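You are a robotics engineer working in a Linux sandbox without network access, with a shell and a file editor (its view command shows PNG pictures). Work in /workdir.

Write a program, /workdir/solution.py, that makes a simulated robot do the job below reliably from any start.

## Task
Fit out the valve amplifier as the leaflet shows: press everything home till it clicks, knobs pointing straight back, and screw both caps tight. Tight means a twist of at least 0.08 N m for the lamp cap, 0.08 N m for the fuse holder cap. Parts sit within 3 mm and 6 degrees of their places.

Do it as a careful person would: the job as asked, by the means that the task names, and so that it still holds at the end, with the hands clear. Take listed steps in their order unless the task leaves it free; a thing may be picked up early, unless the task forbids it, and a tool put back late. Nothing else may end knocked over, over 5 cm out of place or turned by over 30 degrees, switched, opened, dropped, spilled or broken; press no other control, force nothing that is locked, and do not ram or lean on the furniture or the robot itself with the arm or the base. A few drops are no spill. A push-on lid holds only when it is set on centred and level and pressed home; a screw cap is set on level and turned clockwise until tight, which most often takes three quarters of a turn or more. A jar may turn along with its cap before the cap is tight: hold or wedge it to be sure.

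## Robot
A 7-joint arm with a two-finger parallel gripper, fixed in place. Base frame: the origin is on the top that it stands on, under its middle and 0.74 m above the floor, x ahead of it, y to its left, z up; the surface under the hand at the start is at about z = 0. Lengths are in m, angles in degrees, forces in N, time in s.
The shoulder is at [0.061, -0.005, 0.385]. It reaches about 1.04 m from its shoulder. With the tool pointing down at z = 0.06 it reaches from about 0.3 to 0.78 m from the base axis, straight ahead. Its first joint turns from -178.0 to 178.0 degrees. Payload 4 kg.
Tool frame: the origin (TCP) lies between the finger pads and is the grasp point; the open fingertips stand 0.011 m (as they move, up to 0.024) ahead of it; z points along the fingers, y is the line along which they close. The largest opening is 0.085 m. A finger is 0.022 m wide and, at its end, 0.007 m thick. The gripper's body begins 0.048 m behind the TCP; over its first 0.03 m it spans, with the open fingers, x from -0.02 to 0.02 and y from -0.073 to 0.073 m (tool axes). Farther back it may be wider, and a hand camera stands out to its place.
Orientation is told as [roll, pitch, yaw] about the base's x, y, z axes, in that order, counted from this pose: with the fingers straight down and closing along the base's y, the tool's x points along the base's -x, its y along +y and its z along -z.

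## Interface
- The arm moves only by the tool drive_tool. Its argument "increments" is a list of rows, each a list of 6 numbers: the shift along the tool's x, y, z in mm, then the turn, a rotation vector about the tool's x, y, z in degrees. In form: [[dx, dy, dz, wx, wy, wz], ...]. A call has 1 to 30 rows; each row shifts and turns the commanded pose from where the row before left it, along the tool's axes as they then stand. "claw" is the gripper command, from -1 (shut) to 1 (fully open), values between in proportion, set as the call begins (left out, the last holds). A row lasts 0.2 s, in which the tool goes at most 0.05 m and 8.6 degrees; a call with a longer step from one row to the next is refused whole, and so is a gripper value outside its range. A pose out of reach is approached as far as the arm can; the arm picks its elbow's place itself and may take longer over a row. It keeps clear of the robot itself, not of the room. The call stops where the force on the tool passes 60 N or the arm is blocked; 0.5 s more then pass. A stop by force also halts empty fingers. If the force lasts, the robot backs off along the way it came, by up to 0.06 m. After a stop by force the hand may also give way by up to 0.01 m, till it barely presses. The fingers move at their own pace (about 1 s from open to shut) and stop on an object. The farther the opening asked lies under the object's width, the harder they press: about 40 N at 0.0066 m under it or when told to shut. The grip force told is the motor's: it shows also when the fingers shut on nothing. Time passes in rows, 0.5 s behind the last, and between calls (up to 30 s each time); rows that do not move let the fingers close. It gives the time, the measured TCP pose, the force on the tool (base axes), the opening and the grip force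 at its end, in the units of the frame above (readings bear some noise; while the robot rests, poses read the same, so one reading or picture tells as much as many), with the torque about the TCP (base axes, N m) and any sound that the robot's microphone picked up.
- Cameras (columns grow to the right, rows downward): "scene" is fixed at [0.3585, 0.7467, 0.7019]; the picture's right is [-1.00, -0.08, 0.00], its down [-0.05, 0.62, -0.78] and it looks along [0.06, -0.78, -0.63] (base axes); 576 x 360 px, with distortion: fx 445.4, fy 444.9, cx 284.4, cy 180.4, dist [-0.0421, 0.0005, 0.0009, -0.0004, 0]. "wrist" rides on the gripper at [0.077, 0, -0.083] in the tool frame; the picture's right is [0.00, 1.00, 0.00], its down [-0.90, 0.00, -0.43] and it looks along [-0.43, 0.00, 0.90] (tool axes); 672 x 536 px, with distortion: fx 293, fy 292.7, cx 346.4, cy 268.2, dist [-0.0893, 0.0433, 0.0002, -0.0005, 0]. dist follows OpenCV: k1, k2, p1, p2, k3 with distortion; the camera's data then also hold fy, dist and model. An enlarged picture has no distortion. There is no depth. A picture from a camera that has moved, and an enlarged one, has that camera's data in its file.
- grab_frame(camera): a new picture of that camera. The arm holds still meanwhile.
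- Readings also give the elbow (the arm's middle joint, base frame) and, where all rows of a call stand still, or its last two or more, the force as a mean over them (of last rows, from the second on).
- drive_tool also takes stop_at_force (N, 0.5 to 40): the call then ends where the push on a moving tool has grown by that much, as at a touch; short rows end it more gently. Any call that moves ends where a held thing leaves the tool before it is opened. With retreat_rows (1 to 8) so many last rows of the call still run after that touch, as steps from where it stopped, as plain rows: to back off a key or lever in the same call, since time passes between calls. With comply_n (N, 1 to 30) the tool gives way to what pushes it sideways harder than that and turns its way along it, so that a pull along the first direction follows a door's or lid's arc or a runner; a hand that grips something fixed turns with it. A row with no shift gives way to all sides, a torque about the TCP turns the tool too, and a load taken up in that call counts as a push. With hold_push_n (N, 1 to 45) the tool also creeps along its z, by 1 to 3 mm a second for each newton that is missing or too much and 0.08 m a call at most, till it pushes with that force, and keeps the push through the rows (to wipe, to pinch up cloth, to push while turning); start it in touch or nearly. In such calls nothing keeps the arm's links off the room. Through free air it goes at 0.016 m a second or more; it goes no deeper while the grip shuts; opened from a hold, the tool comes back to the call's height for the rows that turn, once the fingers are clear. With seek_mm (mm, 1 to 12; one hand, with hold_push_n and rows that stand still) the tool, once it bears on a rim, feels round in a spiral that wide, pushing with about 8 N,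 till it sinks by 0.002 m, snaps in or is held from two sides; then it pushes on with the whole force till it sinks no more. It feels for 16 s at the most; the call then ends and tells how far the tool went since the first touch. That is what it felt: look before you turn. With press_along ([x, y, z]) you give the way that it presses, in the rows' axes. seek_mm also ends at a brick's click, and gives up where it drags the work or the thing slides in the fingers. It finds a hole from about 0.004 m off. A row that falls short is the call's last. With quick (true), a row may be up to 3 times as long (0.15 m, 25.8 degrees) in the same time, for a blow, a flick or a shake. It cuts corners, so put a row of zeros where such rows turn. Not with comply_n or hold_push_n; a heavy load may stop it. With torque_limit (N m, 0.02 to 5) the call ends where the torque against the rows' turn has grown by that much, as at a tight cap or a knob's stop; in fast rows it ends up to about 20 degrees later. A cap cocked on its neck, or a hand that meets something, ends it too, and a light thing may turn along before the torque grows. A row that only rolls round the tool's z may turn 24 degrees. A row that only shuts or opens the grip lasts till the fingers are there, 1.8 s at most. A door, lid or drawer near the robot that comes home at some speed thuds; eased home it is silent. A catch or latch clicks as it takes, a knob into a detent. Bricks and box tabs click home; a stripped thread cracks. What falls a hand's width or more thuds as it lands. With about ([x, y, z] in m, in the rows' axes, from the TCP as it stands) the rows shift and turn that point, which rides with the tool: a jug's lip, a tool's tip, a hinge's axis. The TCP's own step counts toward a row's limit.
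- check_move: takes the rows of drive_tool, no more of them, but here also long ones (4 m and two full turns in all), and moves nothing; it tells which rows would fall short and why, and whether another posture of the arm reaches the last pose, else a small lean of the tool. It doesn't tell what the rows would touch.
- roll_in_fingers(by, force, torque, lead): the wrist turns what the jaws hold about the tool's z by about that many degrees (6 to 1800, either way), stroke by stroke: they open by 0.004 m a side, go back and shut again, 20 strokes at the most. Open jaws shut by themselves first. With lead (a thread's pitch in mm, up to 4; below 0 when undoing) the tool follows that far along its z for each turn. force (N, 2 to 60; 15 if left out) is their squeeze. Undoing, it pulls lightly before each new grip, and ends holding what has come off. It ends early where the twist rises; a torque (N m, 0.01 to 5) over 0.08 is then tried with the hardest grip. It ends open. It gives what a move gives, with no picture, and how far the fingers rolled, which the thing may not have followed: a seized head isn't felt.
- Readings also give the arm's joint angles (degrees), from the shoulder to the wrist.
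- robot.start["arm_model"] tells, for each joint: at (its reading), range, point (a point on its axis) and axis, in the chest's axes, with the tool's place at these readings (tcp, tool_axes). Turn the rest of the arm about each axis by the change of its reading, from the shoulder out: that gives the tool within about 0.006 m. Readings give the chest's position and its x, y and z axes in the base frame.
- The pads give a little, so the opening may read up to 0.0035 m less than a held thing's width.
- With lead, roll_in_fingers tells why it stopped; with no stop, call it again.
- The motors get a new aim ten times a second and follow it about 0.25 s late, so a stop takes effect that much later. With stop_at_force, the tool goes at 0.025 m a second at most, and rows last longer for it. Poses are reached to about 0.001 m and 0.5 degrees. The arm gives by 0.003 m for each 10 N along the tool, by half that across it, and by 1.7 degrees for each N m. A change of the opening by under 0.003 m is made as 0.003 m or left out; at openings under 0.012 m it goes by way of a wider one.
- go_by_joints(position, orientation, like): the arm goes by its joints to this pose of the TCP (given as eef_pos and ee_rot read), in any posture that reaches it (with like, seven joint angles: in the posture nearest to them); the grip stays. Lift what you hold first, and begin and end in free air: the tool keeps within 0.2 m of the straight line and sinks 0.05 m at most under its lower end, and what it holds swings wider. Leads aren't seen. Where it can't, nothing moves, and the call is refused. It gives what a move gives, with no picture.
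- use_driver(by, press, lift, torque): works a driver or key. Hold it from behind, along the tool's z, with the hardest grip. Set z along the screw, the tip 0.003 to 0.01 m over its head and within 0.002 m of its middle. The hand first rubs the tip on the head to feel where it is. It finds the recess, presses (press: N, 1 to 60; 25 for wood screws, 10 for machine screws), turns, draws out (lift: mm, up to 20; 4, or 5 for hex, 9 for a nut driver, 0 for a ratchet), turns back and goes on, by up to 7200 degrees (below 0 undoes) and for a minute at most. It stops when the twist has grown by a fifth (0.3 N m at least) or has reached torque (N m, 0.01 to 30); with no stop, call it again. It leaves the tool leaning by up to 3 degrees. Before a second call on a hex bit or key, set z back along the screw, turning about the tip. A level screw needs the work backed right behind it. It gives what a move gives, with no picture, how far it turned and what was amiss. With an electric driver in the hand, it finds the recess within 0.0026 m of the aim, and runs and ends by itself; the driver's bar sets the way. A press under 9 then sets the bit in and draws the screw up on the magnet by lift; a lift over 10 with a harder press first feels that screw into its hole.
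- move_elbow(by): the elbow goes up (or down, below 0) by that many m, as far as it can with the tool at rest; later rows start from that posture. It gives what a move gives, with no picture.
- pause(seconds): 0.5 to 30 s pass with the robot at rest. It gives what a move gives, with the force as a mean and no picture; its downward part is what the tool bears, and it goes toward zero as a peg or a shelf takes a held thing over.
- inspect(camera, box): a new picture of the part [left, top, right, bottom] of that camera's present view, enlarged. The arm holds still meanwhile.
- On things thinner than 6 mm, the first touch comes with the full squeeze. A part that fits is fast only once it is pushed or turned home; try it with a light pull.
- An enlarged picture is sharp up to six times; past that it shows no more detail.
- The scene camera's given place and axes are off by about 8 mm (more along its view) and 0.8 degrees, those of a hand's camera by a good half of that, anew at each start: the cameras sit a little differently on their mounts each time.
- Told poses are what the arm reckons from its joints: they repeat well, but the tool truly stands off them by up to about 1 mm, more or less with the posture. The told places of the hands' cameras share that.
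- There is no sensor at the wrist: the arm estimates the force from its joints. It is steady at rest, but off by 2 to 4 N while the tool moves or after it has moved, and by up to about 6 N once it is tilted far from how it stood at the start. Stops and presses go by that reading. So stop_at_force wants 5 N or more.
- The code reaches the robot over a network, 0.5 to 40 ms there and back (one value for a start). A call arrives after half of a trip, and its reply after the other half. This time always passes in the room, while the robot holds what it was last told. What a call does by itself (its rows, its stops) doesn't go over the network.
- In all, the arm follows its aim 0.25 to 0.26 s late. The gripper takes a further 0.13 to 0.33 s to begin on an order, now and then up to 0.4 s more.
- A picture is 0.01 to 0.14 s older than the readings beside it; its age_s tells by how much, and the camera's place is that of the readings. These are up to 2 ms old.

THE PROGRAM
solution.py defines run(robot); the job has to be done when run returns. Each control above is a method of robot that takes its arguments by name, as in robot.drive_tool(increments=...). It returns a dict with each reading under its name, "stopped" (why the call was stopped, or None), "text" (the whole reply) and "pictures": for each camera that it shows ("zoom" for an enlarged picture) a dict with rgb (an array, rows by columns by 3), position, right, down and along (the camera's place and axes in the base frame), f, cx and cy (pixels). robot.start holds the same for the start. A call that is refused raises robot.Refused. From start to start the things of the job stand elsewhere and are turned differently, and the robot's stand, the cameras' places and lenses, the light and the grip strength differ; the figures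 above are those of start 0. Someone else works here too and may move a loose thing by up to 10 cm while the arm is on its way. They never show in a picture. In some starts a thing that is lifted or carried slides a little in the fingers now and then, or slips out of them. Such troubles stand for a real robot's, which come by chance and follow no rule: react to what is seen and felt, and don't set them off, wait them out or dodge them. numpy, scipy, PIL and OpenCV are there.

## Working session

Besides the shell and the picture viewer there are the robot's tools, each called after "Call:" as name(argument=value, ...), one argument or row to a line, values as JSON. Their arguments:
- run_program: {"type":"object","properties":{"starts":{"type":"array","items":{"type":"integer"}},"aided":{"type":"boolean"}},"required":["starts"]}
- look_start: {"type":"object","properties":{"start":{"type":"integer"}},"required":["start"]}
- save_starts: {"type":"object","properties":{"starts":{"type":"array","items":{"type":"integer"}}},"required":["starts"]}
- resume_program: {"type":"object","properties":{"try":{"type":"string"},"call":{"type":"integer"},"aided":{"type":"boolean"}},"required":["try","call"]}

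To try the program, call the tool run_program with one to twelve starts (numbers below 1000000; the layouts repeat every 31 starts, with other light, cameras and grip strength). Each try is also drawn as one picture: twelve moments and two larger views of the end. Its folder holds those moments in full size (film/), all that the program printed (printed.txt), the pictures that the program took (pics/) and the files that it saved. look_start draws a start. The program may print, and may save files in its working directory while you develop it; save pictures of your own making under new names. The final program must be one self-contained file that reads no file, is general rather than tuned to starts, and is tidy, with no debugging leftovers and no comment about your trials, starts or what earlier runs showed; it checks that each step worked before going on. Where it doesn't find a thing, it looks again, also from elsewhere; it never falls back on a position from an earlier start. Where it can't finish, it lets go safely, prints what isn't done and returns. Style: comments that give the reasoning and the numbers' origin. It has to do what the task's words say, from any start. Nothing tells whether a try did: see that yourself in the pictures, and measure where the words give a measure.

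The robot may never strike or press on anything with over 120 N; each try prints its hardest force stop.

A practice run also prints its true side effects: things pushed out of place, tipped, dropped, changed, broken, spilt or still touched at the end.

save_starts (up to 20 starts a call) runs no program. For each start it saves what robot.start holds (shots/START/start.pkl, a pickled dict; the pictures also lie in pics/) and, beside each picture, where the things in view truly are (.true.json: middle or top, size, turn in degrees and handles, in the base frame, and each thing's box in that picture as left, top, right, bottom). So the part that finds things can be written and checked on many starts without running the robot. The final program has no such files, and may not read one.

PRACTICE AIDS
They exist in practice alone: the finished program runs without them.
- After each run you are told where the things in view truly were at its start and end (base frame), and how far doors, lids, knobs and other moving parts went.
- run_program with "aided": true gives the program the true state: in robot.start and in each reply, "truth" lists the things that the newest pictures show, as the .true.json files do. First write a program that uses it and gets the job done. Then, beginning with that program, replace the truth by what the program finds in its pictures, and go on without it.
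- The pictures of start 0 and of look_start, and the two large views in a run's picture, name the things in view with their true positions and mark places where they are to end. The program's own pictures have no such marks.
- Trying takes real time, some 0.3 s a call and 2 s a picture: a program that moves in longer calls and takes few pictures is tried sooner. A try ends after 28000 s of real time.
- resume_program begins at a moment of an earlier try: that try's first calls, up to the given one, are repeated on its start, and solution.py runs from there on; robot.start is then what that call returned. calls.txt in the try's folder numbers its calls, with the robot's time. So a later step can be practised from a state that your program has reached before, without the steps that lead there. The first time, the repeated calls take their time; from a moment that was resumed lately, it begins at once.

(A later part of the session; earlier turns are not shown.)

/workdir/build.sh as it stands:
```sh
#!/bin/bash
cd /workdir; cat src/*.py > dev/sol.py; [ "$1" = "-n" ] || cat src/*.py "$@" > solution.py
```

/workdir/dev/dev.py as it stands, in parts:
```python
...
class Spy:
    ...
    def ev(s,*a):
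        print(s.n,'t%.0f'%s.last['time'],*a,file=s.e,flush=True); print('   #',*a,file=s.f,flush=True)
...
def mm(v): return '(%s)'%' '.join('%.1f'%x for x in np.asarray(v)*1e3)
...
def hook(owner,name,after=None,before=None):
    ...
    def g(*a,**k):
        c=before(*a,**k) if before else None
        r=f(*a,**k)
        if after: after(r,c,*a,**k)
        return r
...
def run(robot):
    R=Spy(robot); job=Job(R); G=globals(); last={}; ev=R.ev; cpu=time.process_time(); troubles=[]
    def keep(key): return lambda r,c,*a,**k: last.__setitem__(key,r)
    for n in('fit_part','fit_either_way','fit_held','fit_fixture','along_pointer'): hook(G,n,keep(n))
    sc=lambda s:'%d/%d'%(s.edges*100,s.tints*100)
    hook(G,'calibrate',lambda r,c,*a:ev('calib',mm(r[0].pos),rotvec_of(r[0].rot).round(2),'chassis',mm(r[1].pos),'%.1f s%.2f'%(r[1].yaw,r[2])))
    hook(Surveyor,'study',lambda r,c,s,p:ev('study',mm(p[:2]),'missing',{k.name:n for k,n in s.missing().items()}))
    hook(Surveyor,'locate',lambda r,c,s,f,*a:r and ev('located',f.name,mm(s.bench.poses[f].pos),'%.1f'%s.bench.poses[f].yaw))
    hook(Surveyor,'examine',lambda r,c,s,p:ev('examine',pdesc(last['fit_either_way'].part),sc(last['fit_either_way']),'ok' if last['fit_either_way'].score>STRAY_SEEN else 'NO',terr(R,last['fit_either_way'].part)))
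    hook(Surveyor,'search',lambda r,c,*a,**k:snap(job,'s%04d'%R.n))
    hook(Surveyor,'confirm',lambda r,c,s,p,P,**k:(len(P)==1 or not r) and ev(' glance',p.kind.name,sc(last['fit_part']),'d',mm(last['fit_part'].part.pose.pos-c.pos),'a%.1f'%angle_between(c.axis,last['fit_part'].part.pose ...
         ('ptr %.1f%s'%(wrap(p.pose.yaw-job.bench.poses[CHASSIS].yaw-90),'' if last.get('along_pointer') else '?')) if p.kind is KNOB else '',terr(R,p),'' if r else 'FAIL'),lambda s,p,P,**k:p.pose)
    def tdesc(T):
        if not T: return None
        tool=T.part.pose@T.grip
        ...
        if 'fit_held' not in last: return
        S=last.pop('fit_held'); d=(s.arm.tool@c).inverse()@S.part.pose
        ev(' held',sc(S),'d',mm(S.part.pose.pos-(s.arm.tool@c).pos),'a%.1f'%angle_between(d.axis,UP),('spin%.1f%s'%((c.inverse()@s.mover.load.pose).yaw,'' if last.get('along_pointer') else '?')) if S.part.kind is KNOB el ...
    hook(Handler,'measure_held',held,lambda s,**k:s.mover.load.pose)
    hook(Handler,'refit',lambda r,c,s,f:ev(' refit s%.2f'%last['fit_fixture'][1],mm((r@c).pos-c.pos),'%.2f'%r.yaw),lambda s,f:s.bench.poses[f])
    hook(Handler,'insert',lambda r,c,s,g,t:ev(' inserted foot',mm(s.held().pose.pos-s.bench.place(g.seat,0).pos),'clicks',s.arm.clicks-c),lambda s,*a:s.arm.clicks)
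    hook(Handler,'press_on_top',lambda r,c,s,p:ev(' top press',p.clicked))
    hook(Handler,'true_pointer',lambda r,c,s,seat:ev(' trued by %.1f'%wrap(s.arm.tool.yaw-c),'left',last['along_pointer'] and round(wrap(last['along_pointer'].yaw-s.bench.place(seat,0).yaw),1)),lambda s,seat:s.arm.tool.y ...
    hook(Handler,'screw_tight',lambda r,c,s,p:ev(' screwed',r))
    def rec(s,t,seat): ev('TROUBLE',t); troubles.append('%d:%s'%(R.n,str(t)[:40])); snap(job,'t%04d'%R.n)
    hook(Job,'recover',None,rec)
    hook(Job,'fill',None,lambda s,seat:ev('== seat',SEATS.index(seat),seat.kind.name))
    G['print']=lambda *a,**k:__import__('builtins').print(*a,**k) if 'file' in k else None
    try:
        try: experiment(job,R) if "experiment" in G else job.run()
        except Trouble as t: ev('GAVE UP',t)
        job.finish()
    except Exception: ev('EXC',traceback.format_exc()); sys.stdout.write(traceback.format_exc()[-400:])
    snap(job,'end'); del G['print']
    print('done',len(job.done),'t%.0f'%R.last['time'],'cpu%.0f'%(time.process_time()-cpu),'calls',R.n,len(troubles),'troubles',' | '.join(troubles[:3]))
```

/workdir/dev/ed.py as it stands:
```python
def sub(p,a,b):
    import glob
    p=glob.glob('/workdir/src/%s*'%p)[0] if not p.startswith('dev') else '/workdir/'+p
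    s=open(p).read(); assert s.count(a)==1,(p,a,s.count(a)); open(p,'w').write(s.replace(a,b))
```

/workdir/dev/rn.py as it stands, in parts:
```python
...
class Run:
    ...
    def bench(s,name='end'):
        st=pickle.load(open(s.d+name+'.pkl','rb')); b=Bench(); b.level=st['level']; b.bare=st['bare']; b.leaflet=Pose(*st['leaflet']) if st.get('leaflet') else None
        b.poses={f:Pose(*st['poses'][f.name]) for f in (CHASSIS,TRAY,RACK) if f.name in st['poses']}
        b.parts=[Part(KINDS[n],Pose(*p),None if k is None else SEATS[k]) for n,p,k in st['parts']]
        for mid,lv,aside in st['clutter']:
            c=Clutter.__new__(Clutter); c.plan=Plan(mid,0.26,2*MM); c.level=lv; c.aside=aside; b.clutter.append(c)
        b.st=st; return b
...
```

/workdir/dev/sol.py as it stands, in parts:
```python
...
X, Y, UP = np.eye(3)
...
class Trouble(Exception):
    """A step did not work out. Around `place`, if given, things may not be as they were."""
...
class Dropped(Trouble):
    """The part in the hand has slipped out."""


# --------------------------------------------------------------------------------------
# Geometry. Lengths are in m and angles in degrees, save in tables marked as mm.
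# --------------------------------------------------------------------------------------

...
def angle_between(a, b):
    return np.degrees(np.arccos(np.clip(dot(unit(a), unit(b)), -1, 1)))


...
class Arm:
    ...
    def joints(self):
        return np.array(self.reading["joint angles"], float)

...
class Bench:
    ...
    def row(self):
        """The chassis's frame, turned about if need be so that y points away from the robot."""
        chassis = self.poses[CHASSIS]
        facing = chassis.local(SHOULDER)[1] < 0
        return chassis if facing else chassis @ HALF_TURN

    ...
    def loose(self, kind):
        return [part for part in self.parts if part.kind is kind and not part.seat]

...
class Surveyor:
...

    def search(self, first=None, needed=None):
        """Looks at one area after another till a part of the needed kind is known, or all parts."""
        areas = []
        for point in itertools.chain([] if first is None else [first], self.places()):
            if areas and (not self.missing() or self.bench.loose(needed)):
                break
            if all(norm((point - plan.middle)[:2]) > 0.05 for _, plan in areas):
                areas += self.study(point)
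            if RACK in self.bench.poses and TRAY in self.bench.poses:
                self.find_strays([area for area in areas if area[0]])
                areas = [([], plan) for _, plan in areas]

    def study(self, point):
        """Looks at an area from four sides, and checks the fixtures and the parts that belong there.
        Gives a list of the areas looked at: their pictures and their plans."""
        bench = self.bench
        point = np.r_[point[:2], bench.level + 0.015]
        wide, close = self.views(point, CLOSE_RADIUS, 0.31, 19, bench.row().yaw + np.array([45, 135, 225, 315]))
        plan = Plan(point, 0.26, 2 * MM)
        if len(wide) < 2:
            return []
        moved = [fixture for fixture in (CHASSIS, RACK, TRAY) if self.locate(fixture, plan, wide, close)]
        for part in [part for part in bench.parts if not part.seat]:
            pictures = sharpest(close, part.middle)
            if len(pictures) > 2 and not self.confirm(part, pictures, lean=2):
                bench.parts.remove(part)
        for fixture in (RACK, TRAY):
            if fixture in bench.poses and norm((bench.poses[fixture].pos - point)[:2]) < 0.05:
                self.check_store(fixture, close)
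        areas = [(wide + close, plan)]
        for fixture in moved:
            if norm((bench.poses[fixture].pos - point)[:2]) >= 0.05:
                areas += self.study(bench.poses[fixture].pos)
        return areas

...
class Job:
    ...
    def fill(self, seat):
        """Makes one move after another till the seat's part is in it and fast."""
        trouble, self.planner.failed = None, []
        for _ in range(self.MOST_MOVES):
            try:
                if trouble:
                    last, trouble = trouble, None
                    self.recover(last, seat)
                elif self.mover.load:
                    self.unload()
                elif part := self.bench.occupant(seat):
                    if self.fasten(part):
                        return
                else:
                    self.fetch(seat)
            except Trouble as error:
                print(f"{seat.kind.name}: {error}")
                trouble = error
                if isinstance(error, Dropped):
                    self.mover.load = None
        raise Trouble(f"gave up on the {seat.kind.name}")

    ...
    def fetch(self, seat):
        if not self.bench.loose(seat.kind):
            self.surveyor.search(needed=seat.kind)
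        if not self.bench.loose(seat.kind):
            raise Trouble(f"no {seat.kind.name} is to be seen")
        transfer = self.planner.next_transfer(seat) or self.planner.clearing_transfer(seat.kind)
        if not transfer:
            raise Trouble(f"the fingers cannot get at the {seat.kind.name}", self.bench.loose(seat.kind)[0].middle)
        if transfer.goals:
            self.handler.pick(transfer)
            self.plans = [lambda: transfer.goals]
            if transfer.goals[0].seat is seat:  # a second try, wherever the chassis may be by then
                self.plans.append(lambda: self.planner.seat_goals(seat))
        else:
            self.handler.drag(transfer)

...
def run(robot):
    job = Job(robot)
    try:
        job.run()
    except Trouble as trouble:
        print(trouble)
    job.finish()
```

```bash
cd /workdir; cat src/30_*.py src/35_*.py src/57_*.py
```

```text
# --------------------------------------------------------------------------------------
# Solids, for tests of clearance and of sight
# --------------------------------------------------------------------------------------

def outside(*gaps):
    """Signed distance from the gaps to a solid's faces along its own axes."""
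    return (np.sqrt(sum(np.maximum(gap, 0) ** 2 for gap in gaps))
            + np.minimum(functools.reduce(np.maximum, gaps), 0))


def coordinates(pose, points):
    """The x, y and z of points in a pose's axes, as three arrays."""
    local = pose.rot.T @ points.reshape(-1, 3).T - (pose.pos @ pose.rot)[:, None]
    return local.reshape((3,) + points.shape[:-1])


class Box:
    def __init__(self, frame, low, high):
        """`low` and `high` are opposite corners in the frame's axes, in mm."""
        low, high = np.array(low) * MM, np.array(high) * MM
        self.pose, self.half = frame @ Pose((low + high) / 2), (high - low) / 2
        self.top = self.pose.pos[2] + self.half[2]

    def distance(self, points):
        return outside(*(np.abs(c) - half for c, half in zip(coordinates(self.pose, points), self.half)))

    def corners(self):
        return self.pose.place(np.stack(grid(*[(-1, 1)] * 3), -1) * self.half)


class Rod:
    def __init__(self, frame, x, y, radius, low, high):
        """A cylinder along the frame's z, in mm."""
        self.pose = frame @ Pose(np.array([x, y, (low + high) / 2]) * MM)
        self.half = np.array([radius, (high - low) / 2]) * MM

    def distance(self, points):
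        x, y, z = coordinates(self.pose, points)
        return outside(np.sqrt(x * x + y * y) - self.half[0], np.abs(z) - self.half[1])

    def corners(self):
        around, end = grid(range(0, 360, 30), (-1, 1))
        return self.pose.place(self.half[0] * heading(around) + np.outer(end, UP) * self.half[1])


class Turned:
    def __init__(self, frame, radii, heights):
        """A shape turned about the frame's z, in mm. Its distances are rough but right in sign."""
        self.pose, self.radii, self.heights = frame, radii * MM, heights * MM

    def distance(self, points):
        (x, y, z), half = coordinates(self.pose, points), self.heights[-1] / 2
        return outside(np.hypot(x, y) - np.interp(z, self.heights, self.radii), np.abs(z - half) - half)


def distance_to(solids, points):
    return functools.reduce(np.minimum, (solid.distance(points) for solid in solids),
                            np.full(points.shape[:-1], np.inf))


def clearance(solids, poses, groups, enough=15 * MM, hopeless=-np.inf):
    """The least gap between the solids and groups of balls that ride with each of the poses.
    Gaps above `enough` or below `hopeless` are not worked out exactly."""
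    gaps = np.full(len(poses), enough)
    if not len(poses):
        return gaps
    middles = groups[..., :3].mean(1)
    spans = (norm(groups[..., :3] - middles[:, None]) + groups[..., 3]).max(1)
    middles, centre = poses.place(middles), poses.pos.mean(0)
    low, high = middles.min(0), middles.max(0)  # of each group over all poses
    for solid in sorted(solids, key=lambda solid: solid.distance(centre)):
        near = np.flatnonzero(solid.distance((low + high) / 2) - norm(high - low) / 2 - spans < enough)
        open_poses = np.flatnonzero(gaps > hopeless)
        if len(near) and len(open_poses):
            rough = solid.distance(middles[open_poses[:, None], near])
            gaps[open_poses] = np.minimum(gaps[open_poses], (rough + spans[near]).min(1))
            pose, group = np.nonzero(rough - spans[near] < gaps[open_poses, None])
            pose, group = open_poses[pose], near[group]
            exact = solid.distance(poses[pose].place(groups[group, :, :3])) - groups[group, :, 3]
            np.minimum.at(gaps, pose, exact.min(1))
    return gaps


def in_sight(solids, points, eye):
    """Whether no solid stands between the points and the eye. Low things hide only what is close."""
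    steps = np.array([2.5, 4, 6, 9, 13, 18, 24, 31, 40, 50, 62, 76]) * MM
    way = points[:, None] + unit(eye - points)[:, None] * steps[:, None]
    middle = way.reshape(-1, 3).mean(0)
    span = norm(way - middle).max()
    return distance_to([s for s in solids if s.distance(middle) < span], way).min(1) > -0.3 * MM


# --------------------------------------------------------------------------------------
# The things of the job. All sizes are in mm, measured in pictures from several sides.
# --------------------------------------------------------------------------------------

def ring(x, y, z, radius, spacing):
    """Points and tangents of a level circle, given in mm."""
    out = heading(np.linspace(0, 360, max(12, int(2 * np.pi * radius / spacing)), endpoint=False))
    return (np.array([x, y, z]) + radius * out) * MM, np.cross(UP, out)


def rectangle(x, y, z, length, width, spacing):
    """Points and tangents of a level rectangle about (x, y), given in mm."""
    points, tangents = [], []
    for along, across, run, off in ((X, Y, length, width), (Y, X, width, length)):
        steps = np.linspace(2 - run / 2, run / 2 - 2, max(2, int(run / spacing)))[:, None]
        for side in (-1, 1):
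            points.append(np.array([x, y, z]) + steps * along + side * off / 2 * across)
            tangents.append(np.tile(along, (len(steps), 1)))
    return np.vstack(points) * MM, np.vstack(tangents)


def joined(edges):
    return tuple(np.vstack(column) for column in zip(*edges))


@dataclass(eq=False)
class Fixture:
    """Something that stands on the bench and holds parts. Its frame lies on the bench top."""
    name: str
    hue: str      # of its main face
    top: float    # height of its main face
    size: tuple   # length and width
    edges: tuple  # points and tangents of the edges that pictures show
    boxes: list = field(default_factory=list)  # (low corner, high corner)
    rods: list = field(default_factory=list)   # (x, y, radius, bottom, top)

    def slabs(self, pose):
        x, y = np.array(self.size) / 2
        return [Box(pose, *box) for box in [((-x, -y, 0), (x, y, self.top))] + self.boxes]

    def solids(self, pose):
        return self.slabs(pose) + [Rod(pose, *rod) for rod in self.rods]

    def face(self, pose):
        """Points all over the main face."""
        x, y = grid(*[np.arange(8 - side / 2, side / 2 - 7, 6) for side in self.size])
        return pose.place(np.c_[x, y, 0 * x + self.top] * MM)


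# The chassis: x runs from the GAIN end to the FUSE end, y to the back (the transformers' side).
SHAFTS = [(-155 + 44 * i, -68) for i in range(6)]
PREAMP_SOCKETS = [(-150, -2), (-95, -2), (-40, -2)]
BIG_SOCKETS = [(25, -2), (87, -2), (150, -2)]
LAMP_HOLDER, FUSE_HOLDER = (115, -68), (162, -68)
CHASSIS = Fixture(
    "chassis", "plate", 52, (380, 200),
    joined([rectangle(0, 0, 52, 372, 192, 5)]
           + [ring(*at, *zr, 3) for at in PREAMP_SOCKETS for zr in ((52, 16.4), (70, 11.8))]
           + [ring(*at, *zr, 3) for at in BIG_SOCKETS for zr in ((52, 20), (64.4, 16), (62.8, 10.4))]
           + [ring(*at, 63.6, 3, 2) for at in SHAFTS]
           + [ring(*LAMP_HOLDER, *zr, 3) for zr in ((58, 11), (66, 8), (64.8, 5.2))]
           + [ring(*FUSE_HOLDER, *zr, 3) for zr in ((52, 10.5), (68, 10.5), (76, 7))]
           + [ring(-60, 68, 101.6, 16.4, 3)]
           + [ring(x, y, 52.5, 3, 2) for x in (-180, 180) for y in (-90, 90)]),
    boxes=[((-18, 47, 52), (48, 94, 108)), ((85, 44, 52), (165, 96, 114))],
    rods=([(*at, 12.3, 52, 70) for at in PREAMP_SOCKETS] + [(*at, 16, 52, 64.5) for at in BIG_SOCKETS]
          + [(*at, 3, 52, 65) for at in SHAFTS] + [(-60, 68, 16.5, 52, 102)]
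          + [(*LAMP_HOLDER, 11, 52, 58), (*LAMP_HOLDER, 8, 52, 66),
             (*FUSE_HOLDER, 10.5, 52, 68), (*FUSE_HOLDER, 7, 52, 76)]))

# The felt tray, with a drilled block for the fuse and the bulb at its front.
FUSE_HOLE, BULB_HOLE = (30, -72), (70, -72)
TRAY = Fixture("tray", "felt", 8, (196, 186),
               joined([rectangle(0, 0, 8, 192, 182, 4), rectangle(50, -72, 18, 76, 28, 3)]),
               boxes=[((12, -86, 8), (88, -58, 18))])

# The wooden rack for the valves, with the small holes at its front.
SMALL_HOLES = [(x, -32) for x in (-60, 0, 60)]
LARGE_HOLES = [(x, 30) for x in (-60, 0, 60)]
RACK = Fixture("rack", "rack", 20, (176, 124), rectangle(0, 0, 20, 176, 124, 3))

# The leaflet stands behind the chassis and leans back. Its frame is at the middle of its foot.
LEAFLET_FACE, LEAFLET_HALF, LEAFLET_HEIGHT = Pose(rot=about(X, -28.4)), 210, 301


def leaflet_solid(pose, margin):
    return Box(pose @ LEAFLET_FACE, (-LEAFLET_HALF - margin, -margin, 0),
               (LEAFLET_HALF + margin, 60 + margin, LEAFLET_HEIGHT + margin / 4))


@dataclass(eq=False)
class Kind:
    """A kind of part. All are turned shapes; a part's frame has its origin at the foot (the end
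    that goes in) and z toward the top. A knob's x is its pointer."""
    name: str
    profile: list  # (radius, height) from the foot to the top
    rims: list     # (radius, height) of the circles that show as edges
    bands: list    # (tint, from height, to height)
    hole: tuple = None  # the rim that alone tells the ends apart, where the other end is plain black

    def __post_init__(self):
        self.radii, self.heights = np.array(self.profile, float).T
        self.length, self.radius = self.heights[-1], self.radii.max()
        self.spacing = self.radius / 5
        self.rim_edges = joined([ring(0, 0, z, r, self.spacing) for r, z in self.rims])
        # Points along the closed profile, with their normals: radius, height, outward, upward.
        corners, contour = np.array([(0, 0), *self.profile, (0, self.length)], float), []
        for a, b in zip(corners, corners[1:]):
            count = int(np.ceil(norm(b - a) / self.spacing))
            contour += [(*(a + (b - a) * (k + 0.5) / count), *(unit(b - a)[::-1] * [1, -1]))
                        for k in range(count)]
        self.contour = np.array(contour)
        skin = []  # points and normals all over the surface, and the band that each is in
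        for r, z, outward, upward in self.contour:
            points = ring(0, 0, z, r, self.spacing)[0]
            band = next((k for k, (_, low, high) in enumerate(self.bands) if low <= z <= high), -1)
            skin.append((points, unit(points * [1, 1, 0]) * outward + UP * upward,
                         np.full((len(points), 1), band)))
        self.skin = joined(skin)
        levels = np.unique(np.r_[self.heights, np.arange(0, self.length, 7)])
        self.hull = np.vstack([ring(0, 0, z, self.radius_at(z - 1e-6, z + 1e-6), 7)[0] for z in levels])
        self.balls = clustered(np.c_[self.hull, np.zeros(len(self.hull))])

    def radius_at(self, *heights):
        return np.max([np.interp(z, self.heights, self.radii, 0, 0) for z in heights], 0)

    def solids(self, pose):
        """Cylinders that enclose the part, one from each step of the profile to the next."""
        steps = [0, *self.heights[1:][np.diff(self.heights) == 0], self.length]
        return [Rod(pose, 0, 0, self.radius_at(*np.linspace(low + 0.1, high - 0.1, 9)), low, high)
                for low, high in zip(steps, steps[1:])]

    def shape(self, pose=Pose()):
        return Turned(pose, self.radii, self.heights)

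    def edges(self, eye):
        """Points and tangents of the rims, and of the two flanks as an eye there sees them."""
        r, z, outward, upward = self.contour[self.contour[:, 2] > 0.3].T
        facing = (r - upward / outward * (eye[2] / MM - z)) / max(norm(eye[:2]) / MM, 1e-3)
        r, z, outward, upward, facing = (a[np.abs(facing) < 0.9, None]
                                         for a in (r, z, outward, upward, facing))
        sides = [heading(bearing(eye) + way * np.degrees(np.arccos(facing[:, 0]))) for way in (1, -1)]
        return joined([self.rim_edges] + [((r * side + z * UP) * MM, outward * UP - upward * side)
                                          for side in sides])


def valve(name, length):
    """The large valves differ only in length and in the colour of the base."""
    return functools.partial(
        Kind, name, [(9.8, 0), (9.8, 11), (16, 11), (16, 32), (14.2, 32), (14.2, length - 9),
                     (10, length - 3), (2, length)],
        [(16, 11.5), (16, 31.5), (12.6, 38.3), (12.6, length - 17.8)])


KNOB = Kind("knob", [(12.2, 0), (12.2, 2.5), (10.3, 2.5), (10.1, 18)],
            [(12.2, 1.2), (10, 18)], [(BLACK, 0, 18)])
FUSE = Kind("fuse", [(3.15, 0), (3.15, 32)],
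            [(3.15, 0), (3.15, 6), (3.15, 26), (3.15, 32)], [(GREY, 0, 32)])
BULB = Kind("bulb", [(4.6, 0), (4.6, 13.5), (5, 13.5), (5.3, 15.5), (5.3, 21.5), (4.2, 25), (1.5, 26.5)],
            [(4.6, 0), (4.7, 13.5)], [(BRASS, 0, 13), (GREY, 14, 26.5)])
FUSE_CAP = Kind("fuse cap", [(10.4, 0), (10.4, 20.4)],
                [(10.4, 0), (7.3, 0), (10.2, 20.4)], [(BLACK, 0, 20.4)], hole=(7.3, 0))
LAMP_CAP = Kind("lamp cap", [(11.3, 0), (11.3, 22), (10.2, 22), (10, 24.5), (7.2, 28), (2, 30)],
                [(11.3, 0), (8.3, 0), (10.8, 22)], [(GREY, 0, 21), (RED, 22.5, 30)])
PREAMP = Kind("preamp valve", [(6.4, 0), (6.4, 7), (10.3, 7), (10.3, 47), (7.3, 52.3), (1.5, 55)],
              [(10, 7), (9, 14.5), (9, 37)], [(GREY, 12, 55)])
SHIELD = Kind("shield", [(14.4, 0), (14.4, 62)],
              [(14.4, 0), (14.4, 62), (6, 62)], [(GREY, 0, 62)], hole=(6, 62))
POWER = valve("power valve", 81)([(BLACK, 11, 32), (GREY, 36, 81)])
RECTIFIER = valve("rectifier", 91)([(RUST, 11, 32), (GREY, 36, 91)])


@dataclass(eq=False)
class Seat:
    """A place for a part on a fixture. The heights are those of the part's foot."""
    kind: Kind
    fixture: Fixture
    at: tuple
    mouth: float  # where it begins to go in or on
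    snug: float   # where it stops going by itself
    home: float   # where it ends up


# The job, in the leaflet's order. The heights were felt out with the parts in the hand.
SEATS = ([Seat(KNOB, CHASSIS, at, 65, 56.3, 55) for at in SHAFTS]
         + [Seat(FUSE, CHASSIS, FUSE_HOLDER, 76, 52, 52), Seat(BULB, CHASSIS, LAMP_HOLDER, 66, 53.3, 52),
            Seat(FUSE_CAP, CHASSIS, FUSE_HOLDER, 84, 71, 68.7),
            Seat(LAMP_CAP, CHASSIS, LAMP_HOLDER, 78, 61.1, 58.8)]
         + [Seat(PREAMP, CHASSIS, at, 70, 59, 53) for at in PREAMP_SOCKETS]
         + [Seat(SHIELD, CHASSIS, at, 108, 62, 52.3) for at in PREAMP_SOCKETS]
         + [Seat(kind, CHASSIS, at, 64.4, 61.9, 53.3)
            for kind, at in zip((POWER, POWER, RECTIFIER), BIG_SOCKETS)])
CAPS = (FUSE_CAP, LAMP_CAP)

# Where the parts are kept, unless they have toppled.
STORES = ([Seat(KNOB, TRAY, at, 8, 8, 8)
           for at in ((-68, 18), (-6, 18), (56, 18), (-56, -25), (6, -25), (68, -25))]
          + [Seat(FUSE, TRAY, FUSE_HOLE, 18, 8, 8), Seat(BULB, TRAY, BULB_HOLE, 18, 8, 8),
             Seat(FUSE_CAP, TRAY, (-22, -70), 8, 8, 8), Seat(LAMP_CAP, TRAY, (-70, -70), 8, 8, 8)]
          + [Seat(SHIELD, TRAY, (x, 68), 8, 8, 8) for x in (-65, 0, 65)]
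          + [Seat(PREAMP, RACK, at, 20, 13, 13) for at in SMALL_HOLES]
< truncated 75 characters >ER, RECTIFIER), LARGE_HOLES)])


@dataclass(eq=False)
class Part:
    kind: Kind
    pose: Pose
    seat: Seat = None      # on the chassis, once it has been put there
    clicked: bool = False

    @property
    def middle(self):
        return self.pose.place([0, 0, self.kind.length / 2 * MM])

    @property
    def top(self):
        return self.pose.place([0, 0, self.kind.length * MM])

    @property
    def lying(self):
        return abs(self.pose.axis[2]) < 0.7

    @property
    def upright(self):
        return self.pose.axis[2] >= 0.7


# --------------------------------------------------------------------------------------
# Finding parts
# --------------------------------------------------------------------------------------

UPSIDE_DOWN = about(Y, 180.0)
PART_SEEN, STRAY_SEEN = 0.08, 0.14  # scores that tell a true fit from a chance one


def end_for_end(kind, pose):
    return pose @ Pose([0, 0, kind.length * MM], UPSIDE_DOWN)


def part_edges(kind, others):
    """The `edges` function of fit_edges for a part; what is in sight is worked out once."""
    in_view = {}

    def edges(picture, pose):
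        if picture not in in_view:
            points, tangents = kind.edges(pose.local(picture.pose.pos))
            shown = in_sight([kind.shape(pose)] + others, pose.place(points), picture.pose.pos)
            in_view[picture] = points[shown], tangents[shown]
        return in_view[picture]
    return edges


def tint_share(pictures, kind, pose, others):
    """How far the faces that the pictures show have the kind's colours (0 to 1). Shiny faces
    mirror the bench where they are seen at a slant, so those count for little."""
    points, normals, bands = (column[::5] for column in kind.skin)
    points, normals, bands = pose.place(points), normals @ pose.rot.T, bands[:, 0]
    found, total = np.zeros((2, len(kind.bands)))
    for picture in pictures:
        px, facing = picture.project(points), dot(normals, unit(picture.pose.pos - points))
        use = np.flatnonzero((facing > 0.2) & (bands >= 0) & picture.shows(px))
        if len(use):
            use = use[in_sight([kind.shape(pose)] + others, points[use], picture.pose.pos)]
            tints = sample(picture.tints, px[use]) / 255
            for band, (tint, _, _) in enumerate(kind.bands):
                weight = facing[use] ** 3 * (bands[use] == band)
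                found[band] += weight @ tints[:, tint]
                total[band] += weight.sum()
    weight = np.sqrt(total)
    return float(np.sqrt(found / np.maximum(total, 1e-9)) @ weight / max(weight.sum(), 1e-9)) ** 2


@dataclass
class Sighting:
    part: Part
    edges: float  # the share of its edges that the pictures show
    tints: float  # the share of its faces that have the right colour

    @property
    def score(self):
        return self.edges * self.tints

    @property
    def sure(self):
        """Enough for a part that was expected there. A shield may mirror its colour away."""
        return self.score > PART_SEEN or self.edges > 0.7


def fit_part(pictures, kind, pose, others, shift=2.0, rise=0.3, lean=0.5, swing=5.0):
    """Fits a part to pictures, from a pose whose place is known to about `shift` and `rise` (mm)
    and whose slope and yaw are known to about `lean` and `swing`."""
    part = Part(kind, pose)
    across = unit(np.cross(UP, pose.axis)) if part.lying else X
    axes = np.array([across * lean, UP * swing if part.lying else Y * lean])

    def moved(x):
        return pose.turned(turn(x[3:] @ axes), part.middle).shifted(x[:3] * MM)

    x, support = fit_edges(pictures, lambda x, picture: (moved(x), picture.pose), part_edges(kind, others),
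                           [shift, shift, rise, 1, 1], (3 * shift, 1, 0.6, 0.6), search=True)
    return Sighting(Part(kind, moved(x)), support, tint_share(pictures, kind, moved(x), others))


def fit_either_way(pictures, kind, pose, bench, others):
    """Fits a part from a rough pose, with either end as its top."""
    fits = []
    for way in (pose, end_for_end(kind, pose)):
        rough = fit_part(pictures, kind, way, [], shift=2.5, rise=1, lean=3, swing=8).part
        if rough.lying:
            way = bench.lay_down(kind, rough.middle, bearing(rough.pose.axis))
            fits.append(fit_part(pictures, kind, way, others, shift=1, rise=0.7, lean=3, swing=3))
        else:
            fits.append(fit_part(pictures, kind, way, others))
    return max(fits, key=lambda fit: fit.score)


def hole_shown(pictures, kind, pose, others):
    """Above 0 if the end that should have the hole looks so, below 0 if it is plain black."""
    radius, height = kind.hole
    rim, tangents = ring(0, 0, height, radius, kind.spacing / 2)
    face = pose.place(ring(0, 0, height, (radius + kind.radius) / 2, kind.spacing / 2)[0])
    outward, evidence = pose.axis * (1 if height else -1), 0.0
    for picture in pictures:
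        facing, px = unit(picture.pose.pos - face.mean(0)) @ outward, picture.project(face)
        shown = in_sight(others, face, picture.pose.pos) & picture.shows(px)
        if facing > 0.2 and shown.mean() > 0.4:
            black = sample(picture.tints, px[shown])[:, BLACK].mean() / 255
            support = fit_edges([picture], lambda x, picture: (pose.shifted(x * MM), picture.pose),
                                lambda *_: (rim, tangents), [1, 1, 1], (3, 0.6, 0.6), search=True)[1]
            evidence += facing * shown.mean() * (0.35 - black * (1 - support))
    return evidence


def fit_held(picture, load, grip_height, slide):
    """Fits a part to a picture of it in the hand. Between the pads it can only slide, mostly
    along its axis (by about `slide` mm), and swivel about the line along which they close."""
    pose = picture.tool @ load.pose
    closing, pivot = picture.tool.rot[:, 1], pose.place([0, 0, grip_height])
    axes = np.array([pose.axis, np.cross(closing, pose.axis), closing])

    def moved(x):
        return pose.turned(turn(x[3] * closing), pivot).shifted(x[:3] @ axes * MM)

    x, support = fit_edges([picture], lambda x, picture: (moved(x), picture.pose), part_edges(load.kind, []),
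                           [slide, 1, 0.25, 3], (2 * slide + 2, 0.8, 0.5, 0.4), search=True)
    return Sighting(Part(load.kind, moved(x)), support, tint_share([picture], load.kind, moved(x), []))


def along_pointer(picture, pose):
    """A knob's pose turned so that x lies along the white bar on its top; None if none is seen.
    The bar's own direction is used, because 0.3 mm of error in the middle would make 3 degrees."""
    light = picture.tone().mean(-1)

    def contrast(angles, asides):
        """How much lighter it is just inside both long sides of a bar 1.6 mm wide than outside."""
        along, across = heading(angles)[:, None, None], heading(angles + 90)[:, None, None]
        points = (np.arange(2.5, 8.3, 0.25)[:, None] * along + UP * (KNOB.length + 0.3)
                  + (asides[:, None] + [-1.05, -0.55, 0.55, 1.05])[..., None, None] * across)
        seen = sample(light, picture.project(pose.place(points * MM)))
        return np.sqrt(np.maximum(seen[:, [1, 2]] - seen[:, [0, 3]], 0)).mean(-1).prod(-1)

    angles, asides = grid(np.arange(0, 360, 3), np.arange(-1.2, 1.3, 0.15))
    rough = angles[contrast(angles, asides).argmax()]
    angles, asides = grid(rough + np.arange(-12, 12.1, 0.3), np.arange(-1.6, 1.61, 0.04))
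    scores = contrast(angles, asides)
    if scores.max() < 0.35 or unit(picture.pose.pos - pose.pos) @ pose.axis < 0.3:
        return None
    return pose @ Pose(rot=about(UP, angles[scores > 0.9 * scores.max()].mean()))


def sharpest(pictures, point):
    """The pictures that show a point, the most detailed first."""
    return sorted((p for p in pictures if p.shows(p.project(point))), key=lambda p: p.pixel_size(point))


class TintMap:
    """The tints over a plan of the bench, as the mean of all pictures in which nothing known is
    in the way. A thing shows sharply only in the layer at its own height."""
    STEP = 6 * MM

    def __init__(self, pictures, plan, bench):
        self.pictures, self.plan, self.bench = pictures, plan, bench
        self.ground = bench.ground(np.dstack([plan.xy, 0 * plan.xy[..., 0]]))
        # A fixture's body hides only what is lower. All else that is known is left out altogether.
        bodies = [solid for fixture, pose in bench.poses.items() for solid in fixture.slabs(pose)]
        known = [solid.corners() for solid in bench.things() if isinstance(solid, Rod)]
        known += [leaflet_solid(bench.leaflet, 2).corners()] if bench.leaflet else []
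        self.covers = []  # for each pixel, the height below which it shows nothing of use
        for picture in pictures:
            cover = np.full(picture.open.shape, -1, np.float32)
            for box in sorted(bodies, key=lambda box: box.top):
                cover[picture.covered([box.corners()], 0) > 0] = box.top
            cover[picture.covered(known + [ROBOT_STAND[0].corners()], MM) > 0] = 1
            self.covers.append(cover)
        self.layer = functools.cache(self.layer)

    def layer(self, level):
        """Tints (0 to 1) this many steps above the ground, and how many pictures show each cell."""
        points = np.dstack([self.plan.xy, self.ground + level * self.STEP])
        total, views = 0, 0
        for picture, cover in zip(self.pictures, self.covers):
            px = picture.project(points)
            seen = picture.shows(px) & (sample(cover, px) < points[..., 2] + MM)
            total, views = total + sample(picture.tints, px) * (seen / 255)[..., None], views + seen
        return (total / np.maximum(views, min(1.5, len(self.pictures)))[..., None]).astype(np.float32), views

    def foreign(self, level, breadth):
        """Cells of the bare bench where all pictures show something unknown, at least so broad.
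        Deep shade on wood looks like rust."""
        tints, views = self.layer(level)
        cells = ((tints[..., WOOD] + tints[..., RUST] < 0.2) & (views > 1)
                 & (self.ground < self.bench.level + MM))
        disc = cv2.getStructuringElement(cv2.MORPH_ELLIPSE, (int(breadth / self.plan.cell) | 1,) * 2)
        return cv2.morphologyEx(cells.astype(np.uint8), cv2.MORPH_OPEN, disc)

    def bare(self):
        """The squares in which nothing but the bench top is seen."""
        wood = (self.layer(0)[0][..., WOOD] > 0.6) & (self.ground < self.bench.level + MM)
        squares, hits = np.unique(np.round(self.plan.xy[wood] / SQUARE), axis=0, return_counts=True)
        return set(map(tuple, squares[hits > 0.85 * (SQUARE / self.plan.cell) ** 2]))

    def mean_at(self, points, weights, tint):
        """For each cell, the weighted mean of a tint at these offsets from it."""
        half = int(np.abs(points[:, :2]).max() / self.plan.cell) + 1
        column, row = np.round(points[:, :2] / self.plan.cell).astype(int).T + half
        levels, mean = np.round(points[:, 2] / self.STEP).astype(int), 0
        for level in np.unique(levels):
            kernel = np.zeros((2 * half + 1,) * 2, np.float32)
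            np.add.at(kernel, (row, column), weights * (levels == level) / weights.sum())
            mean = mean + cv2.filter2D(self.layer(level)[0][..., tint], -1, kernel,
                                       borderType=cv2.BORDER_CONSTANT)
        return mean

    def match(self, kind, pose):
        """For each cell, how much it looks like the part in this pose: the right tints on the
        faces that look up, and no grey in a ring around them."""
        points, facing, bands = pose.place(kind.skin[0]), kind.skin[1] @ pose.rot[2], kind.skin[2][:, 0]
        uppermost = points[:, 2] > Part(kind, pose).middle[2]
        shares = [self.mean_at(points[use], facing[use] ** 2, tint)
                  for band, (tint, _, _) in enumerate(kind.bands)
                  if (use := (bands == band) & (facing > 0.5) & uppermost).any()]
        if not shares:
            return np.zeros_like(self.ground)
        rim = np.abs(facing) < 0.3
        around = (points + 4 * MM * kind.skin[1] @ pose.rot.T)[rim & uppermost | rim & Part(kind, pose).lying]
        return np.prod(np.abs(shares), 0) ** (1 / len(shares)) - 0.7 * self.mean_at(around, np.ones(len(around)), GREY)

    def candidates(self, kind, most):
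        """Rough poses at the likeliest places for a part: lying, upright or upside down."""
        lying = [Pose([0, 0, kind.radius * MM], about(UP, yaw) @ about(Y, 90.0))
                 @ Pose([0, 0, -kind.length / 2 * MM]) for yaw in np.arange(0, 360, 12.0)]
        found, cluttered = [], cv2.dilate(self.foreign(1, 0.04), np.ones((7, 7)))
        for poses, count in ((lying, most), ([Pose(), end_for_end(kind, Pose())], most // 2)):
            scores = np.array([self.match(kind, pose) for pose in poses])
            best = scores.max(0) * (1 - 0.4 * cluttered)  # plugs in the cable case look like valves
            cells = self.plan.peaks(scores.max(0) - 0.12, kind.radius * MM, 4 * count)
            for cell in sorted(cells, key=lambda cell: -best[cell])[:count]:
                pose = poses[scores[:, cell[0], cell[1]].argmax()]
                found.append((pose.shifted([*self.plan.xy[cell], self.ground[cell]]), best[cell]))
        return found

    def sightings(self, kind, most=5):
        """The candidates for a part after fitting them either way round, best first."""
        others, found = self.bench.things(), []
        for pose, match in self.candidates(kind, most):
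            pictures = sharpest(self.pictures, Part(kind, pose).middle)[:6]
            found.append(fit_either_way(pictures, kind, pose, self.bench, others))
            found[-1].tints *= match
        return sorted(found, key=lambda s: -s.score)


class Clutter:
    """A solid for whatever else lies about (the cloth, the cable case): the space that looks
    foreign from all sides, in three layers. None of it was seen to be taller than 45 mm."""
    LAYERS = ((1, 12 * MM), (3, 26 * MM), (5, 45 * MM))  # TintMap level, and top

    def __init__(self, tint_map):
        self.plan, self.level, cells, layers = tint_map.plan, tint_map.bench.level, 1, []
        for level, _ in self.LAYERS:
            cells = cells * tint_map.foreign(level, 9 * MM)
            layers.append(cv2.distanceTransform(1 - cells, cv2.DIST_L2, 5)
                          - cv2.distanceTransform(cells, cv2.DIST_L2, 5))
        self.aside = np.minimum(np.dstack(layers) * np.float32(self.plan.cell), 0.3)

    def distance(self, points):
        index = self.plan.index(points)
        inside = np.clip(index, 0, self.plan.count - 1)
        beyond = norm(index - inside)[..., None] * self.plan.cell
        aside = np.maximum(sample(self.aside, inside), np.where(beyond > 0, beyond, -1))
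        above = points[..., 2:] - self.level - [top for _, top in self.LAYERS]
        return functools.reduce(np.minimum, np.moveaxis(outside(aside, above), -1, 0))
```

```bash
cd /workdir/dev; python3 - <<'E'
from ed import sub
sub('70','''    def search(self, first=None, needed=None):
        """Looks at one area after another till a part of the needed kind is known, or all parts."""
''','''    def search(self, first=None, needed=None, side=45):
        """Looks at one area after another till a part of the needed kind is known, or all parts."""
''')
sub('70','areas += self.study(point)\n','areas += self.study(point, side)\n')
sub('70','''    def study(self, point):
        """Looks at an area from four sides, and checks the fixtures and the parts that belong there.
        Gives a list of the areas looked at: their pictures and their plans."""''','''    def study(self, point, side):
        """Looks at an area from four sides, beginning with this one, and checks the fixtures and the
        parts that belong there. Gives a list of the areas looked at: their pictures and their plans."""''')
sub('70','bench.row().yaw + np.array([45, 135, 225, 315]))','bench.row().yaw + side + np.arange(0, 360, 90))')
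sub('70','areas += self.study(bench.poses[fixture].pos)','areas += self.study(bench.poses[fixture].pos, side)')
sub('10','''    """The part in the hand has slipped out."""
''','''    """The part in the hand has slipped out."""


class Hopeless(Exception):
    """The job cannot be finished."""
''')
sub('90','''        if not self.bench.loose(seat.kind):
            self.surveyor.search(needed=seat.kind)
        if not self.bench.loose(seat.kind):
            raise Trouble(f"no {seat.kind.name} is to be seen")
''','''        for side in (45, 0, 22):  # each search looks from other sides
            if not self.bench.loose(seat.kind):
                self.surveyor.search(needed=seat.kind, side=side)
        if not self.bench.loose(seat.kind):
            raise Hopeless(f"no {seat.kind.name} is to be seen")
''')
sub('90','raise Trouble(f"gave up on the','raise Hopeless(f"gave up on the')
sub('90','except Trouble as trouble:\n        print(trouble)','except (Trouble, Hopeless) as trouble:\n        print(trouble)')
sub('dev/dev.py',"except Trouble as t: ev('GAVE UP',t)","except (Trouble,Hopeless) as t: ev('GAVE UP',t)")
sub('dev/dev.py',"lambda r,c,s,p:ev('study'","lambda r,c,s,p,side:ev('study'")
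sub('dev/dev.py',"'calls',R.n,","'calls',R.n,'rss',__import__('resource').getrusage(0).ru_maxrss//1024,")
sub('dev/dev.py',"""    hook(Handler,'screw_tight',""","""    hook(Mover,'cross_over',lambda r,c,s,g,q,f:r or ev(' NOCROSS',mm(g.pos),'tilt%.0f'%angle_between(g.axis,-UP),q.round(),s.arm.joints.round()))
    hook(Handler,'screw_tight',""")
E
cd ..; ./build.sh dev/dev.py; python3 -c "import solution"; df -h /workdir | tail -1; du -sh runs; free -m
```

```text
/dev/vda        252G  4.5G   77G   6% /
2.9G	runs
               total        used        free      shared  buff/cache   available
Mem:            3984         395        3516          13         308        3589
Swap:              0           0           0
```

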